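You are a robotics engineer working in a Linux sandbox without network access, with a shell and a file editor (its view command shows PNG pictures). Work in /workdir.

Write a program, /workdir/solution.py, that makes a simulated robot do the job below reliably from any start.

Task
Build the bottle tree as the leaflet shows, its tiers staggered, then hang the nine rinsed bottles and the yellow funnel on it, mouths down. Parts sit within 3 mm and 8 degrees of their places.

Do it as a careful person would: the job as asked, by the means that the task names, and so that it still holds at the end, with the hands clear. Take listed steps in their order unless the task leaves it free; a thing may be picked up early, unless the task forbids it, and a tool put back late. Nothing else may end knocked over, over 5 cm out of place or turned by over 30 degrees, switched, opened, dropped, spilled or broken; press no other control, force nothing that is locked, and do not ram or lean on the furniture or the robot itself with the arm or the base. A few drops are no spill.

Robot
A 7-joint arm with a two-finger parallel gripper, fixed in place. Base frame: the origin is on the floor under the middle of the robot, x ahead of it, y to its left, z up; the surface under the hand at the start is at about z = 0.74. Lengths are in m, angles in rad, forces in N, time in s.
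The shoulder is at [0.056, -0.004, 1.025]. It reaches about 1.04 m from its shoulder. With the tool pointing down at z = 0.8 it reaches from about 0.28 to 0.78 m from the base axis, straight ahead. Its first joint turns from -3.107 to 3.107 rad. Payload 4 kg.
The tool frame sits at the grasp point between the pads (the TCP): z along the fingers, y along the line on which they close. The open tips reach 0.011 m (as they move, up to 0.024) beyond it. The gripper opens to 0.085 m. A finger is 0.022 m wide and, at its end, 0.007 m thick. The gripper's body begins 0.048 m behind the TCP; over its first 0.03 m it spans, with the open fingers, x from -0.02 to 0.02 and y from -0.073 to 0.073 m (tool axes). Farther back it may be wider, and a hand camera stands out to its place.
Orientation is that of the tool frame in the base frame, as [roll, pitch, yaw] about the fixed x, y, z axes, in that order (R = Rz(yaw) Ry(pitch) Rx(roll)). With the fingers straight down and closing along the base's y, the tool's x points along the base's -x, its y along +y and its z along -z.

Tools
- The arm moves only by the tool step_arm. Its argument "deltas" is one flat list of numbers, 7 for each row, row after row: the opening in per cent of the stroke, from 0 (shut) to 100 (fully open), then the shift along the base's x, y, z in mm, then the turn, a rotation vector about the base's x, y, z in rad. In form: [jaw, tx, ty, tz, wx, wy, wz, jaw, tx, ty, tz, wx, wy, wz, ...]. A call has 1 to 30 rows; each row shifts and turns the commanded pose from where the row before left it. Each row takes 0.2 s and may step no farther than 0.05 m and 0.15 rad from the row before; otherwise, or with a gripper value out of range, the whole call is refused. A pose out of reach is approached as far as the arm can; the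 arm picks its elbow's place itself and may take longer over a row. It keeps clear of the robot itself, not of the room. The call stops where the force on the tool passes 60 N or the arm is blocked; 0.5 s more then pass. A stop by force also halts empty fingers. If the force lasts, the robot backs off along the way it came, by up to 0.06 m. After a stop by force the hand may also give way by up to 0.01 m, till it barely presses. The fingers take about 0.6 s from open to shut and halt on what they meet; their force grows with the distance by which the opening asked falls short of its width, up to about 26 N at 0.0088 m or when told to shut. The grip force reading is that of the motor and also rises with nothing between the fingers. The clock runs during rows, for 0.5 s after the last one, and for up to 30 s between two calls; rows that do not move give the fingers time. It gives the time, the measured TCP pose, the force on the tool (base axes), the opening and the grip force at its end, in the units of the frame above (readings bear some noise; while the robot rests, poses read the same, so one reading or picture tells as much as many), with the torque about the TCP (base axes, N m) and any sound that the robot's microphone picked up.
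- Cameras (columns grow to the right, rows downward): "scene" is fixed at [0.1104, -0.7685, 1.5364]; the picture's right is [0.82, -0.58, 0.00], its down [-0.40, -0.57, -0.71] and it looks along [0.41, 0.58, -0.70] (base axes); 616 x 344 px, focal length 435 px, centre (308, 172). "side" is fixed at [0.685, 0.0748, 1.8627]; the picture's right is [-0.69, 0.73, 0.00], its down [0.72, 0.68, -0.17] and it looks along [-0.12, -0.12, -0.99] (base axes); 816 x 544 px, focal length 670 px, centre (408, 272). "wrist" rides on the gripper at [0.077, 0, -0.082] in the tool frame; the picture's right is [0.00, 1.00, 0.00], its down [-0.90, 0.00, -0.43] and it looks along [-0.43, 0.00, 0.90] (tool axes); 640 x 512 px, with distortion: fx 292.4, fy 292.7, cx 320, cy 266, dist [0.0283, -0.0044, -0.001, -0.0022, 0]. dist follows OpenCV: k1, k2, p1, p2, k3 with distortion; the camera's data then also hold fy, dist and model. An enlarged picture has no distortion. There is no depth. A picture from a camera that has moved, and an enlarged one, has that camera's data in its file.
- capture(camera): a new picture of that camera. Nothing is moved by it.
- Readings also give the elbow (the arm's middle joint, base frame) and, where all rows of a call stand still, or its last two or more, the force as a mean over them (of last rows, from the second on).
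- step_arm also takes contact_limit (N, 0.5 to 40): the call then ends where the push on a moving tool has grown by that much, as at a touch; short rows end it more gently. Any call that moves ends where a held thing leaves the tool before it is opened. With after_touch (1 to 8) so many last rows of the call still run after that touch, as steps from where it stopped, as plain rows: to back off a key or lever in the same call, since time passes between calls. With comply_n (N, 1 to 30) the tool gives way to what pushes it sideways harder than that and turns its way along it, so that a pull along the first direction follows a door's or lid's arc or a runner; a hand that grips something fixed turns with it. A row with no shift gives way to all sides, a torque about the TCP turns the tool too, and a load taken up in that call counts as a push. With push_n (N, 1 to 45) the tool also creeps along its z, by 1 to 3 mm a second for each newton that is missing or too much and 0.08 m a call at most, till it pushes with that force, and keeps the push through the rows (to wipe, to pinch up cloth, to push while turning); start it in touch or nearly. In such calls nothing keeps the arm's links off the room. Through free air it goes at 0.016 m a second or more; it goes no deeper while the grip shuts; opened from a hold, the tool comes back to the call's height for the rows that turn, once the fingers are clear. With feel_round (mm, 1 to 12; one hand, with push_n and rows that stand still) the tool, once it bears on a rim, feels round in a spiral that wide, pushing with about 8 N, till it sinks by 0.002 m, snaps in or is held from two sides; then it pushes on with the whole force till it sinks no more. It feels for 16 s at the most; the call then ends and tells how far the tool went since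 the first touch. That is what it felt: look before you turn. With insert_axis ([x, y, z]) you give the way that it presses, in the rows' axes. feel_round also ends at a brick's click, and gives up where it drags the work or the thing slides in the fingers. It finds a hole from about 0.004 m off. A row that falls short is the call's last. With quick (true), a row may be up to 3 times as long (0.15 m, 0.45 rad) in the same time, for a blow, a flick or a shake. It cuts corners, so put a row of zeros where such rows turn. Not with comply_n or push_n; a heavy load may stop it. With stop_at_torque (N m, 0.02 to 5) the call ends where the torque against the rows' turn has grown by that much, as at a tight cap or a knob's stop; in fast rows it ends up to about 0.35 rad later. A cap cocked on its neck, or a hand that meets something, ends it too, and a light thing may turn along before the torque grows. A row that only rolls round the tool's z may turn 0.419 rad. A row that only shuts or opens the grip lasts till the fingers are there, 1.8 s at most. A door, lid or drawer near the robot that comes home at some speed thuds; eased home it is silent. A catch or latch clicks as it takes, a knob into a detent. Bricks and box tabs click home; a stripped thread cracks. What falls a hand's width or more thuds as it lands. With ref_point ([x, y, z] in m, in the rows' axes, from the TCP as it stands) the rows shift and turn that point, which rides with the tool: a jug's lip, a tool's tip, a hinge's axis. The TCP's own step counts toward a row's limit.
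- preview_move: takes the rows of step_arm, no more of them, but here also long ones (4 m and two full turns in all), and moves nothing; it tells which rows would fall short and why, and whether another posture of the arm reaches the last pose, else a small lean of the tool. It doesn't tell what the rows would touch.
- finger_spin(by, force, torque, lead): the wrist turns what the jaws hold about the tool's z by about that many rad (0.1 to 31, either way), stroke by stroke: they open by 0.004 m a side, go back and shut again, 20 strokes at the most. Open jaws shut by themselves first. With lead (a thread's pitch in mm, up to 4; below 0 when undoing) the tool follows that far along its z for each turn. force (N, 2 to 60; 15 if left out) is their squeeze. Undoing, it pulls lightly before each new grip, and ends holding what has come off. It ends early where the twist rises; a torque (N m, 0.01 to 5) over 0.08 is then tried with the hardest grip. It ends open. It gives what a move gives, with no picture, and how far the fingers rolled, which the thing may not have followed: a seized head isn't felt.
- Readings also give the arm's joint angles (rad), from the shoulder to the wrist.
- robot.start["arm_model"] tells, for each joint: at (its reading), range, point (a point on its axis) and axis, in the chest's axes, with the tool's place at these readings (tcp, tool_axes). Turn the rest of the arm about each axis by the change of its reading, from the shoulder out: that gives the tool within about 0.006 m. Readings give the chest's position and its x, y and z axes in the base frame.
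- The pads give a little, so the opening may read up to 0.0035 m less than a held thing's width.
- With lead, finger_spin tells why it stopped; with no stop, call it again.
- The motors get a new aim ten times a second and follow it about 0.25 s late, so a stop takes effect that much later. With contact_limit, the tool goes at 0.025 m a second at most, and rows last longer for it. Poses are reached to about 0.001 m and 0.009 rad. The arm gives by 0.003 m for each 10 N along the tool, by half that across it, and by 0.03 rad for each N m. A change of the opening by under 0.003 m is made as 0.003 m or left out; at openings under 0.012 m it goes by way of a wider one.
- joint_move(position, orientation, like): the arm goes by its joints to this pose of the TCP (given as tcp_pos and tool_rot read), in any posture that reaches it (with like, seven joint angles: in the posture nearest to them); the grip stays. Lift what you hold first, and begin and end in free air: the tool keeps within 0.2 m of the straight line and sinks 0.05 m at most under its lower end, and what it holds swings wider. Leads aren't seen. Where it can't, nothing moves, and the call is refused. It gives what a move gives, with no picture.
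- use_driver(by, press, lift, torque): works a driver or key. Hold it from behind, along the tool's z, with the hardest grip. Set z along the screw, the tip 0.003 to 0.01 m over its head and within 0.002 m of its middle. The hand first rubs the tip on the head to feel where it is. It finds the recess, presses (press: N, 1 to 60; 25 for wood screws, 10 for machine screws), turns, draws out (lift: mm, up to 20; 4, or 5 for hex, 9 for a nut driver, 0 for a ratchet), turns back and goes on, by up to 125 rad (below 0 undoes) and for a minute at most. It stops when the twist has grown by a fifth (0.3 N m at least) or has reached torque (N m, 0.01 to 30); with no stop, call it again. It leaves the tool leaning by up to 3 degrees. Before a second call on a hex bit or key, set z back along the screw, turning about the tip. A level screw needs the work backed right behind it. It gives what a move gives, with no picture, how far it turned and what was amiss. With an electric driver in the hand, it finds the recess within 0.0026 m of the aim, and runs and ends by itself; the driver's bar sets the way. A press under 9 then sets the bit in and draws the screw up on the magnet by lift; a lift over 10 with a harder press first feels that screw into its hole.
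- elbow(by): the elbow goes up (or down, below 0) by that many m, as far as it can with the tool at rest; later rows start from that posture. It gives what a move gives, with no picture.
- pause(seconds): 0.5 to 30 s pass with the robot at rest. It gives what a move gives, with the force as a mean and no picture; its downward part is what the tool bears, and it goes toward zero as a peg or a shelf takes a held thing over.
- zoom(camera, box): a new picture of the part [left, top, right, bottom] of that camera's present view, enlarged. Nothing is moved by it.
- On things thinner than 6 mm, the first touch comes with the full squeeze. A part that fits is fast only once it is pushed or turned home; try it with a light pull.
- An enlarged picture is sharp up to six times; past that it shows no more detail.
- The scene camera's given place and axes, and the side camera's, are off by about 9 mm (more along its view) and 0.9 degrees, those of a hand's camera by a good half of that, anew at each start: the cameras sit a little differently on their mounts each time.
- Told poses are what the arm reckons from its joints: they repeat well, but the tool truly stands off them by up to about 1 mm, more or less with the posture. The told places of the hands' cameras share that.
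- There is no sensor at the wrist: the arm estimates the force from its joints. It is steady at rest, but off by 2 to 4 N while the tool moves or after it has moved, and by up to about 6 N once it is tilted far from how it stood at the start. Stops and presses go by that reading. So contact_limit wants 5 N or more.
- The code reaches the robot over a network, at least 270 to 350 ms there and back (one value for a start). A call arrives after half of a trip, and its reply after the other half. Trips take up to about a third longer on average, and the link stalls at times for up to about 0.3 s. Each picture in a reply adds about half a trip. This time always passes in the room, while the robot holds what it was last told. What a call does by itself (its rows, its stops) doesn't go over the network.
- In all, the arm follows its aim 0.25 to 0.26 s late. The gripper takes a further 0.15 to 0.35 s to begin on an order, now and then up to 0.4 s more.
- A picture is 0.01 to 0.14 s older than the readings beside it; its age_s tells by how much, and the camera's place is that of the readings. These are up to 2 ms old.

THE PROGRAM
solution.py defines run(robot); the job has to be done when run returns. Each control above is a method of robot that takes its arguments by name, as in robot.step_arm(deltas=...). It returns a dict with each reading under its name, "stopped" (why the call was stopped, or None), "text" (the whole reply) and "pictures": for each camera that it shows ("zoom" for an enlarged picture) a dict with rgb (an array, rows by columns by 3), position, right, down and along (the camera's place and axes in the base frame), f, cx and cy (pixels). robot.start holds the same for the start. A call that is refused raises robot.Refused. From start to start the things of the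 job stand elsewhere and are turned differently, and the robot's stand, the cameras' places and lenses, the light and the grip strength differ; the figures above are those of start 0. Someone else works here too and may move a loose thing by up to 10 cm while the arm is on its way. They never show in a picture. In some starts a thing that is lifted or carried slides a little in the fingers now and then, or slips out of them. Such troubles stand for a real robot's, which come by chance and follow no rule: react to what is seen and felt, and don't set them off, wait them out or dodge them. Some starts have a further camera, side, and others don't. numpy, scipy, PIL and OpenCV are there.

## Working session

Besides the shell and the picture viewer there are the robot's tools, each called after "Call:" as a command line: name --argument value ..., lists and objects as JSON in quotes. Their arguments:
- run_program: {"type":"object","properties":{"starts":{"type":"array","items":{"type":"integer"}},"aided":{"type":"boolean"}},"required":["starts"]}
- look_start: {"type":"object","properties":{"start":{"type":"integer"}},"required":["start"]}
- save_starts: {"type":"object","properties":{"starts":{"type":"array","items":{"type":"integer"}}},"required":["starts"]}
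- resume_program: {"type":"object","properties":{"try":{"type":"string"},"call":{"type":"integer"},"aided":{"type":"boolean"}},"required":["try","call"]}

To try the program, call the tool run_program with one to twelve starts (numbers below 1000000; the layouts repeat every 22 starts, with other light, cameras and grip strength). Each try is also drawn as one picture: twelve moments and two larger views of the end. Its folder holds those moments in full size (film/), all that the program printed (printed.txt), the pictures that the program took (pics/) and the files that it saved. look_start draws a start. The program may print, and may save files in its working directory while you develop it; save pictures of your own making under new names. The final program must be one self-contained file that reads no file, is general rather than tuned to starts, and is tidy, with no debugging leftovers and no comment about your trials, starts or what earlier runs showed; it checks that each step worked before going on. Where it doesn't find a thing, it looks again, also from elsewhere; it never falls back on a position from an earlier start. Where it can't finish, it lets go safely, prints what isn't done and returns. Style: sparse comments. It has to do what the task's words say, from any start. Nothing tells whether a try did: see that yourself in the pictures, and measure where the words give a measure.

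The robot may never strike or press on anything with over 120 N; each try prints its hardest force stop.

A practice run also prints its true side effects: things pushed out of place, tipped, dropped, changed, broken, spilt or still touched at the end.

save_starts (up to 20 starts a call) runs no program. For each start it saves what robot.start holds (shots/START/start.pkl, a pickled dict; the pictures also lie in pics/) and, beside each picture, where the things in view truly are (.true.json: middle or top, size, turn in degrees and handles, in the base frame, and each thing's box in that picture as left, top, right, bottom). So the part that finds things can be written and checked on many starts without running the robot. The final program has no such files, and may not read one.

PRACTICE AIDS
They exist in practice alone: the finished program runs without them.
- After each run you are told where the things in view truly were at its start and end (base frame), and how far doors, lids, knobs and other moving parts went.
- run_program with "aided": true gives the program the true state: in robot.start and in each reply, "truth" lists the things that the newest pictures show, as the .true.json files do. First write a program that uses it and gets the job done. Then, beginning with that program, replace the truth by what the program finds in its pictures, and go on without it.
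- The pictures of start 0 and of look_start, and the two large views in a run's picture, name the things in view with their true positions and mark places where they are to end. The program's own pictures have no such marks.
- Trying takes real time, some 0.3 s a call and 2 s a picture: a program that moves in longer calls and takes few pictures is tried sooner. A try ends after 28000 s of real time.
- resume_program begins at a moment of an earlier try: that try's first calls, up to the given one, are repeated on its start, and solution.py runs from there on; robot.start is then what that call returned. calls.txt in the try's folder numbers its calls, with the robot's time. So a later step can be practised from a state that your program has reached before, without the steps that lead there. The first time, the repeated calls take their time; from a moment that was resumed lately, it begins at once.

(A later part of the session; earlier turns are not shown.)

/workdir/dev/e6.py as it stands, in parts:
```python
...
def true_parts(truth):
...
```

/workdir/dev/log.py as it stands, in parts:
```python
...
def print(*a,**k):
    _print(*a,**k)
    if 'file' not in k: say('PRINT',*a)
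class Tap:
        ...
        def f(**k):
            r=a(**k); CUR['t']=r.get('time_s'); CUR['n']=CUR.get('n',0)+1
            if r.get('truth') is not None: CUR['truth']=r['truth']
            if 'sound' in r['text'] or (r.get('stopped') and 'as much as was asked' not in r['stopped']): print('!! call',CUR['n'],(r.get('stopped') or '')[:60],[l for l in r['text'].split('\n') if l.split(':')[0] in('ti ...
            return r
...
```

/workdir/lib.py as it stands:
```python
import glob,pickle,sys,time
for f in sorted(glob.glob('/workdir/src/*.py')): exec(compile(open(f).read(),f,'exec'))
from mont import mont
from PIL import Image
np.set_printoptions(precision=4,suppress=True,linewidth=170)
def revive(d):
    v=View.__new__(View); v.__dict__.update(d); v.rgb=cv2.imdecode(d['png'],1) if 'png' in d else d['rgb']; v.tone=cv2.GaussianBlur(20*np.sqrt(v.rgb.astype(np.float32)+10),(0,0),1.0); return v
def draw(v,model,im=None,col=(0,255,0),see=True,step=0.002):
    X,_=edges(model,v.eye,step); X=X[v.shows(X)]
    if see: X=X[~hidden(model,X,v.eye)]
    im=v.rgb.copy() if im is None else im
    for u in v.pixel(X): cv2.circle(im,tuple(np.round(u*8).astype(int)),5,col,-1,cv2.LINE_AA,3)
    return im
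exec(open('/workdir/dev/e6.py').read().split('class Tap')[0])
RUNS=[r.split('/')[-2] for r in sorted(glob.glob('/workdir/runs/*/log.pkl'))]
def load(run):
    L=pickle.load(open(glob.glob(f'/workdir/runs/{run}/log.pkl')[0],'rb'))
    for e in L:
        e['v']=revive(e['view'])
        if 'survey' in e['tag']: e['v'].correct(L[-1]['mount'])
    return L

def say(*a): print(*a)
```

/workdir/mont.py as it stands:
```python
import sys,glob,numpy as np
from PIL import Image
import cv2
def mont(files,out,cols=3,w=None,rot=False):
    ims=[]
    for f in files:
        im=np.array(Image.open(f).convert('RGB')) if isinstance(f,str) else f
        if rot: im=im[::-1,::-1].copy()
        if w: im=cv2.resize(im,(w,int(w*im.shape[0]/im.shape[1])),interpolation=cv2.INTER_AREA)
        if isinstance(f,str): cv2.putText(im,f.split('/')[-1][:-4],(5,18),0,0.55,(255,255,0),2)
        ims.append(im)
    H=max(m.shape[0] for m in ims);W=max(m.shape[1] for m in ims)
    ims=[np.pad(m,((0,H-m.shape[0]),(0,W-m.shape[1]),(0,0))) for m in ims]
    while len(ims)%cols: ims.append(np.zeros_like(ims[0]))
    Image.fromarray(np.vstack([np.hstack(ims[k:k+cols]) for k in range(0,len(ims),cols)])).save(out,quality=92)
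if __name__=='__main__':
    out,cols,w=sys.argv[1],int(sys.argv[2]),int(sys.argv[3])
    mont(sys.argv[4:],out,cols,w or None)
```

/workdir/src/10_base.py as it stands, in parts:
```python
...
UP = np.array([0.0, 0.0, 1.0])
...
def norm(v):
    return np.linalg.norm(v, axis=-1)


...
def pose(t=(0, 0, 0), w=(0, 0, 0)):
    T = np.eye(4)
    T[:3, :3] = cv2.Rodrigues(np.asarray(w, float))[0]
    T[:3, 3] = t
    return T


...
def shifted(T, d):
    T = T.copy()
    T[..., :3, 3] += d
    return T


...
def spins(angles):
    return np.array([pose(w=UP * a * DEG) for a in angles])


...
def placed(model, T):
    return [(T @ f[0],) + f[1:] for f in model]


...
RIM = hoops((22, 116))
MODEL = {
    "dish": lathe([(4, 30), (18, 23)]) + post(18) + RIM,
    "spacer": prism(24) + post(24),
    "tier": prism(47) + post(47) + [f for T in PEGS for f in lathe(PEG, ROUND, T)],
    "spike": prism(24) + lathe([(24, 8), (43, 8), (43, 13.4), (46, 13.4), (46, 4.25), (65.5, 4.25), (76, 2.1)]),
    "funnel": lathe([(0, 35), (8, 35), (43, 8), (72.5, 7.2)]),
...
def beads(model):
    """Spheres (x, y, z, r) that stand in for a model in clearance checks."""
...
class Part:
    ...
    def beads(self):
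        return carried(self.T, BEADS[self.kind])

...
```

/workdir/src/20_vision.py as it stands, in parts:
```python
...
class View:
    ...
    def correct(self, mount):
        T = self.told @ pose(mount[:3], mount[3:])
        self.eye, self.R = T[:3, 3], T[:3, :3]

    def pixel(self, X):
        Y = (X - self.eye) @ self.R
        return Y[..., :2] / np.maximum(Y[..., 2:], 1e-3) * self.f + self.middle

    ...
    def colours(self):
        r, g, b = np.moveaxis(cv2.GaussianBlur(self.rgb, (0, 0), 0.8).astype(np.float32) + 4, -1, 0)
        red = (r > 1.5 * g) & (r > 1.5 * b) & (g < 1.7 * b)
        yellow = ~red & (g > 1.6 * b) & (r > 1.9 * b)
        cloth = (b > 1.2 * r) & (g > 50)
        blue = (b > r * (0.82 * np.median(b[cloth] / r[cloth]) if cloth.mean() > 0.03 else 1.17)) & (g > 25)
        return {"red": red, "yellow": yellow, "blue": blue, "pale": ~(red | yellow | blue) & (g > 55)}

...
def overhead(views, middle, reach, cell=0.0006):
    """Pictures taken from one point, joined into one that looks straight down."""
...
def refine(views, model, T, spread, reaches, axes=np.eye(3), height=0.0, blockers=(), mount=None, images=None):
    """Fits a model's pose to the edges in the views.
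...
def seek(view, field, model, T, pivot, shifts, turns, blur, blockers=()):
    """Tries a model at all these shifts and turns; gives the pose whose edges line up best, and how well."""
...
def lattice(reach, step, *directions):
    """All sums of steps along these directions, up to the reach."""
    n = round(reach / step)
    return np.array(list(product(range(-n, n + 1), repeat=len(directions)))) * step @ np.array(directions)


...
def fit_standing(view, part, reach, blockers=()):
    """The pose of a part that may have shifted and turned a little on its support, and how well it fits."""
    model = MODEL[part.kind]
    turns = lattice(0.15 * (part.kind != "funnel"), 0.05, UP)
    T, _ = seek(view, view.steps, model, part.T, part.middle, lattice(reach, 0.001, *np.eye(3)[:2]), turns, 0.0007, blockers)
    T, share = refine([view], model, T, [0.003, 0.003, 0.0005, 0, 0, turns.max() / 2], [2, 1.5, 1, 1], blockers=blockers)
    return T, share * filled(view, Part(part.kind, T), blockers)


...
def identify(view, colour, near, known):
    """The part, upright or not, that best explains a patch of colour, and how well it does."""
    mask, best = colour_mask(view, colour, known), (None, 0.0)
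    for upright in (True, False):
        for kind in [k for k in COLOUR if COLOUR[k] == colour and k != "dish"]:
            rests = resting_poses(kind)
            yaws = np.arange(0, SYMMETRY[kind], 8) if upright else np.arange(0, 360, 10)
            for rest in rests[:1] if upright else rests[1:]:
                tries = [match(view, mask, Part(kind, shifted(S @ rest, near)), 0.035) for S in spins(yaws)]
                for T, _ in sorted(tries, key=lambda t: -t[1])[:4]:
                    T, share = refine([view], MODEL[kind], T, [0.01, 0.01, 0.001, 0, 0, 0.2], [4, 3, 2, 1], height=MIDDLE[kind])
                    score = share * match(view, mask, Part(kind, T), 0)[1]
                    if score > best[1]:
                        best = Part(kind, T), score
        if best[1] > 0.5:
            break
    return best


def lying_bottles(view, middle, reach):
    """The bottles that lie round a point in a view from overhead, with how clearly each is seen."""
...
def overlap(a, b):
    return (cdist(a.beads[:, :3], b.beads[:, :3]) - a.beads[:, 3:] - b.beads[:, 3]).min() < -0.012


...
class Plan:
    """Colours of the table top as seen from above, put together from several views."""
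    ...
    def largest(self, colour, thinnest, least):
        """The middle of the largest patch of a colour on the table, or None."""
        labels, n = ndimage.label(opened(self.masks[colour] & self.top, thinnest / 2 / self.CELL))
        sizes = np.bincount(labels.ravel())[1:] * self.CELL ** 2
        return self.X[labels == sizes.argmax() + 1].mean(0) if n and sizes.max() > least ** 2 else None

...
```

```bash
cd /workdir && cat > t1.py <<'E'
exec(open('lib.py').read())
ims=[]
for r in ('012_start1','012_start7','012_start12'):
    L=load(r); I=[i for i,e in enumerate(L) if 'find_bottles' in e['tag']][:4]
    B=[p for p in true_parts(L[2]['truth']+L[0]['truth']) if p.kind=='bottle']; c=np.mean([p.middle for p in B],0)
    v=overhead([L[i]['v'] for i in I],c,0.25); im=v.rgb.copy()
    for k,T in L[I[-1]+1]['loose']:
        if k=='bottle': im=draw(v,placed(MODEL[k],T),im,step=0.005)
    ims.append(cv2.resize(im,(640,640),interpolation=cv2.INTER_AREA))
L=load('012_start1')
for i in (61,72,95): ims.append(L[i]['v'].rgb)
mont(ims,'pics/a.jpg',3)
E
python3 t1.py; grep -h bottles runs/012*/notes.txt
```

```text
[19 None] bottles [0.47 0.44 0.4  0.4  0.36 0.36 0.33 0.33 0.29 0.25 0.25 0.22 0.21]
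[99 659.3] PRINT Not done: funnel, 3 bottles
[21 None] bottles [0.45 0.39 0.38 0.36 0.36 0.36 0.31 0.31 0.3  0.23 0.23 0.18 0.14]
[90 523.0] PRINT Not done: funnel, 1 bottles
[21 None] bottles [0.42 0.41 0.41 0.41 0.36 0.36 0.35 0.35 0.32 0.23 0.2  0.19 0.15 0.15]
[96 None] PRINT The tree is built; the nine bottles and the funnel hang on it.
[19 None] bottles [0.43 0.39 0.38 0.37 0.36 0.34 0.33 0.32 0.27 0.25 0.22 0.22 0.21 0.2  0.18]
[68 393.1] PRINT Not done: funnel, 5 bottles
```

View /workdir/pics/a.jpg

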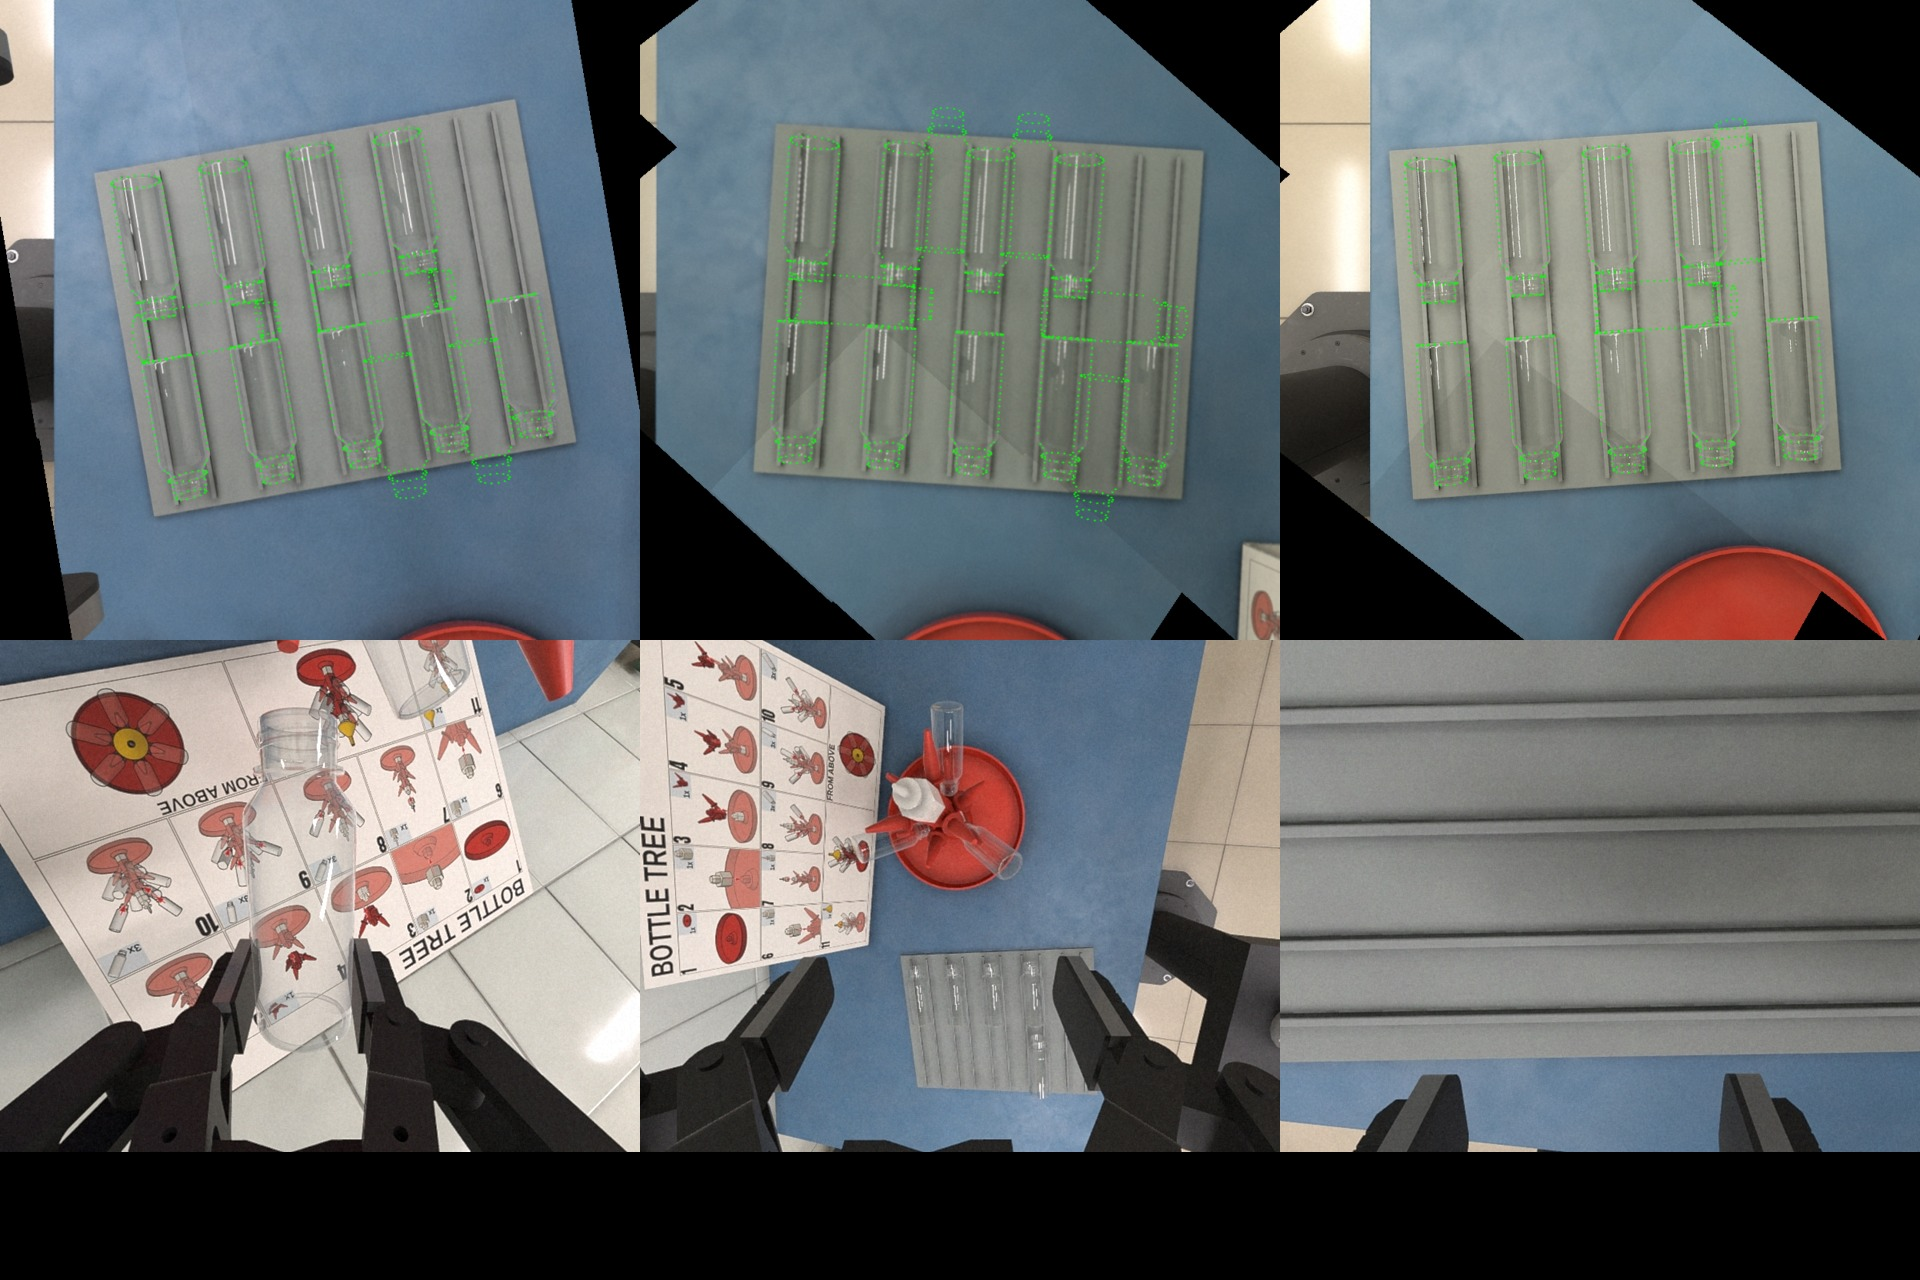

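```bash
cd /workdir && python3 - <<'E'
s=open('src/20_vision.py').read()
s=s.replace("b.beads[:, 3]).min() < -0.012","b.beads[:, 3]).min() < -0.004")
s=s.replace("[0.01, 0.01, 0.001, 0, 0, 0.2], [4, 3, 2, 1]","[0.01, 0.01, 0, 0, 0, 0.2], [4, 3, 2, 1]")
s=s.replace("[0.003, 0.003, 0.0005, 0, 0, turns.max() / 2]","[0.003, 0.003, 0, 0, 0, turns.max() / 2]")
open('src/20_vision.py','w').write(s)
E
cat > t1.py <<'E'
exec(open('lib.py').read())
for r in RUNS:
  if r.startswith('012'):
    L=load(r); I=[i for i,e in enumerate(L) if 'find_bottles' in e['tag']][:4]
    B=[p for p in true_parts(L[2]['truth']+L[0]['truth']) if p.kind=='bottle']; c=np.mean([p.middle for p in B],0)
    v=overhead([L[i]['v'] for i in I],c,0.25); t=time.time(); F=lying_bottles(v,c,0.23); out=[]
    for p,sc in F[:14]:
        b=min(B,key=lambda b:norm(b.middle-p.middle)); d=norm(b.T[:3,3]-p.T[:3,3])
        out.append(f"{sc:.2f}"+(f"({d*1000:.0f})" if d<0.01 else "X"))
    print(r,round(time.time()-t,1),*out)
    for e in L:
        if e['tag']=='look find_tree':
            v=e['v']; T0=e['tree'][0][1]; t=time.time()
            T,s=seek(v,v.steps,RIM,shifted(T0,[.05,-.07,0]),T0[:3,3],lattice(0.15,0.003,*np.eye(3)[:2]),[np.zeros(3)],0.0015)
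            W,sw=seek(v,v.steps,RIM,shifted(T0,[-.05,.3,0]),T0[:3,3],lattice(0.15,0.003,*np.eye(3)[:2]),[np.zeros(3)],0.0015)
            print('  dish',(T-T0)[:3,3],round(s,2),round(sw,2),round(time.time()-t,1)); 
# moved dish: per-view shares
for r in ('010_start1','010_start6','009_start0'):
    L=pickle.load(open(f'runs/{r}/log.pkl','rb'))[:9]; views=[revive(e['view']) for e in L]
    print(r,[[t['centre'][:2] for t in e['truth'] if t['name']=='drip dish'] for e in L])
    mount=np.zeros(6)
    for v in views: v.correct(mount)
    T=pose(Plan(views[:3],0.76).largest('red',0.07,0.12)-0.02*UP)
    reds = [cv2.GaussianBlur(100 * v.colours["red"].astype(np.float32), (0, 0), 1.5) for v in views[3:6]]
    T=refine(views[3:6], RIM, T, [0.02, 0.02, 0, 0, 0, 0], [20, 15, 10, 5, 2], mount=mount, images=reds)[0]
    for v in views: v.correct(mount)
    model=MODEL['dish']
    fits = [refine(views[6:], model, T @ S, [0.003, 0.003, 0, 0, 0, 0.15], [3, 2, 1, 1]) for S in spins(range(-24, 36, 12))]
    T, _ = refine(views, model, max(fits, key=lambda f: f[1])[0], [0.005, 0.005, 0, 0, 0, 0.1], [3, 2, 1.5, 1, 1], mount=mount)
    print(np.round([refine([view], model, T, np.zeros(6), [2])[1] for view in views],2),np.round([f[1] for f in fits],2))
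E
python3 t1.py; grep -h " tree " runs/012*/notes.txt | cut -c1-150;  grep -h "stock" runs/012*/notes.txt | cut -c1-150 | grep -v "0\.[6-9][0-9]*$"
```

```text
012_start1 2.6 0.48(1) 0.44(1) 0.41(1) 0.40(1) 0.36(0) 0.35(3) 0.33(2) 0.33(1) 0.29(1)
  dish [ 0.002 -0.001  0.   ] 0.73 0.25 0.3
  dish [ 0.002 -0.001  0.   ] 0.74 0.26 0.2
  dish [ 0.002 -0.001  0.   ] 0.72 0.21 0.2
  dish [ 0.002 -0.001  0.   ] 0.61 0.25 0.2
  dish [ 0.002 -0.001  0.   ] 0.62 0.25 0.2
  dish [ 0.002 -0.001  0.   ] 0.62 0.26 0.2
  dish [ 0.002 -0.001  0.   ] 0.62 0.25 0.2
012_start12 2.5 0.46(1) 0.39(1) 0.38(1) 0.38(1) 0.36(1) 0.36(1) 0.31(1) 0.30(1) 0.30(2) 0.23X 0.15X 0.13X
  dish [-0.001 -0.001  0.   ] 0.57 0.37 0.2
  dish [-0.001 -0.001  0.   ] 0.57 0.36 0.2
  dish [-0.001 -0.001  0.   ] 0.57 0.36 0.2
  dish [-0.001 -0.001  0.   ] 0.57 0.37 0.2
012_start3 2.4 0.41(1) 0.41(1) 0.41(0) 0.40(2) 0.36(2) 0.36(1) 0.35(1) 0.35(1) 0.32(1) 0.32X 0.22X 0.17X 0.16X 0.16X
012_start7 2.5 0.43(1) 0.39(1) 0.37(1) 0.37(1) 0.36(1) 0.34(0) 0.34(1) 0.31(2) 0.27(5) 0.18X
  dish [ 0.002 -0.001  0.   ] 0.71 0.2 0.2
  dish [-0.001 -0.001  0.   ] 0.71 0.19 0.2
  dish [-0.001 -0.001  0.   ] 0.71 0.2 0.2
  dish [-0.001 -0.001  0.   ] 0.7 0.2 0.2
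010_start1 [[[0.648, -0.289]], [[0.648, -0.289]], [[0.648, -0.289]], [[0.648, -0.289]], [[0.648, -0.289]], [[0.648, -0.289]], [[0.673, -0.226]], [[0.673, -0.226]], [[0.673, -0.226]]]
[0.77 0.81 0.81 0.93 0.97 0.92 0.01 0.05 0.02] [0.03 0.02 0.02 0.03 0.02]
010_start6 [[[0.54, 0.386]], [[0.54, 0.386]], [[0.54, 0.386]], [[0.54, 0.386]], [[0.54, 0.386]], [[0.54, 0.386]], [[0.54, 0.386]], [[0.54, 0.386]], [[0.54, 0.386]]]
[0.81 0.87 0.76 0.93 0.96 0.95 0.63 0.49 0.56] [0.45 0.44 0.4  0.33 0.38]
009_start0 [[[0.63, -0.112]], [[0.63, -0.112]], [[0.63, -0.112]], [[0.63, -0.112]], [[0.63, -0.112]], [[0.63, -0.112]], [[0.63, -0.112]], [[0.63, -0.112]], [[0.63, -0.112]]]
[0.79 0.76 0.75 0.95 0.97 0.97 0.73 0.83 0.69] [0.58 0.49 0.6  0.68 0.68]
[8 None] tree [0.77 0.8  0.77 0.96 0.97 0.95 0.57 0.44 0.73] [ 0.6492 -0.288   0.74  ] -29.737018746798014 [ 6.0781  1.8511  4.2982 -7.6666 -0.8308  5
[61 None] PRINT Trying again: the tree is not where it was
[68 None] tree [0.55 0.55 0.54 0.65 0.75 0.67] [ 0.6482 -0.2878  0.74  ] -31.62173540617305 [ 6.0781  1.8511  4.2982 -7.6666 -0.8308  5.545 ]
[71 None] PRINT Trying again: the tree is not where it was
[79 None] tree [0.54 0.56 0.56 0.58 0.74 0.72] [ 0.6481 -0.2877  0.74  ] -31.615483369912916 [ 6.0781  1.8511  4.2982 -7.6666 -0.8308  5.545 ]
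[8 None] tree [0.83 0.82 0.8  0.97 0.94 0.96 0.66 0.74 0.75] [ 0.6157 -0.1198  0.74  ] 25.2968272819283 [ 6.8121  1.6195 -2.8726 -2.089  -8.2744  5.59
[8 None] tree [0.76 0.81 0.8  0.96 0.93 0.94 0.79 0.71 0.65] [ 0.6303 -0.1637  0.74  ] -21.44574816414008 [-3.646   7.8243 -4.0275 -1.2035  0.6159 -5.
[96 None] PRINT The tree is built; the nine bottles and the funnel hang on it.
[8 None] tree [0.8  0.79 0.74 0.95 0.94 0.95 0.64 0.71 0.79] [ 0.6313 -0.1612  0.74  ] 21.29435851964141 [-1.5769 -1.6046 -7.7018  0.5155 13.7592  1.5
[16 None] stock pale [0.35   0.1275 0.74  ] ('spacer', array([0.3496, 0.0977, 0.7581]), 90) 0.17
[17 None] stock pale [ 0.9324 -0.0425  0.74  ] ('spike', array([ 0.9468, -0.061 ,  0.8158]), 180) 0.19
[12 None] stock red [ 0.7131 -0.4324  0.74  ] None 0.0
[15 None] stock pale [0.4295 0.0454 0.74  ] ('spacer', array([0.408 , 0.0423, 0.7685]), 124) 0.3
```

```bash
cd /workdir && cat > t1.py <<'E'
exec(open('lib.py').read())
ims=[]
for r in ('012_start3','012_start12'):
    L=load(r); I=[i for i,e in enumerate(L) if 'find_bottles' in e['tag']][:4]
    B=[p for p in true_parts(L[2]['truth']+L[0]['truth']) if p.kind=='bottle']; c=np.mean([p.middle for p in B],0)
    v=overhead([L[i]['v'] for i in I],c,0.25); F=lying_bottles(v,c,0.23); im=v.rgb.copy()
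    for p,sc in F[8:]: im=draw(v,p.model,im,step=0.005); cv2.putText(im,f"{sc:.2f}",tuple(v.pixel(p.middle).astype(int)),0,0.6,(255,255,0),2)
    ims.append(im)
mont(ims,'pics/a.jpg',2)
E
python3 t1.py; grep -E "check|funnel" -A3 runs/012_start3/notes.txt | tail -22 | cut -c1-330
```

```text
[13 None] stock yellow [ 0.5782 -0.5483  0.74  ] ('funnel', array([ 0.5887, -0.558 ,  0.7422]), 0) 0.71
[14 None] stock pale [ 0.4529 -0.2974  0.74  ] ('spike', array([ 0.4555, -0.2967,  0.7406]), 0) 0.86
[15 None] stock pale [0.4295 0.0454 0.74  ] ('spacer', array([0.408 , 0.0423, 0.7685]), 124) 0.3
[16 None] stock pale [ 0.4148 -0.1052  0.74  ] ('spacer', array([ 0.4134, -0.1046,  0.7405]), 0) 0.84
--
[90 None] plan funnel 0.23
[91 None] sight funnel 2.2 0.87
[92 None] sight funnel 0.9 0.69
[92 574.5] grip 0.0157
[93 None] held funnel [-0.2  0.2  1.4  1.1 14.3  0.3] 0.82
[93 None] target spike [ -0.4   2.    0.   -0.   -0.  -15.1] 0.85
[93 587.9] seat [ 0.5 -0.2  0.7] [-0.2  1.3  5.3] 
[94 None] after [ 0.3  0.7  1.6  6.9  3.4 -0. ] 0.92
[95 None] check {(2, 0): (np.float64(0.44), 2), (2, 2): (np.float64(0.51), 3), (2, 1): (np.float64(0.57), 8), (3, 2): (np.float64(0.75), 3), (3, 0): (np.float64(0.55), 4), (3, 1): (np.float64(0.64), 2), (4, 0): (np.float64(0.48), 3), (4, 2): (np.float64(0.55), 2), (4, 1): (np.float64(0.59), 9)}
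[96 None] check {(2, 1): (np.float64(0.62), 3), (4, 1): (np.float64(0.58), 2)}
[96 None] PRINT The tree is built; the nine bottles and the funnel hang on it.
[96 None] PRINT time None cpu 46
```

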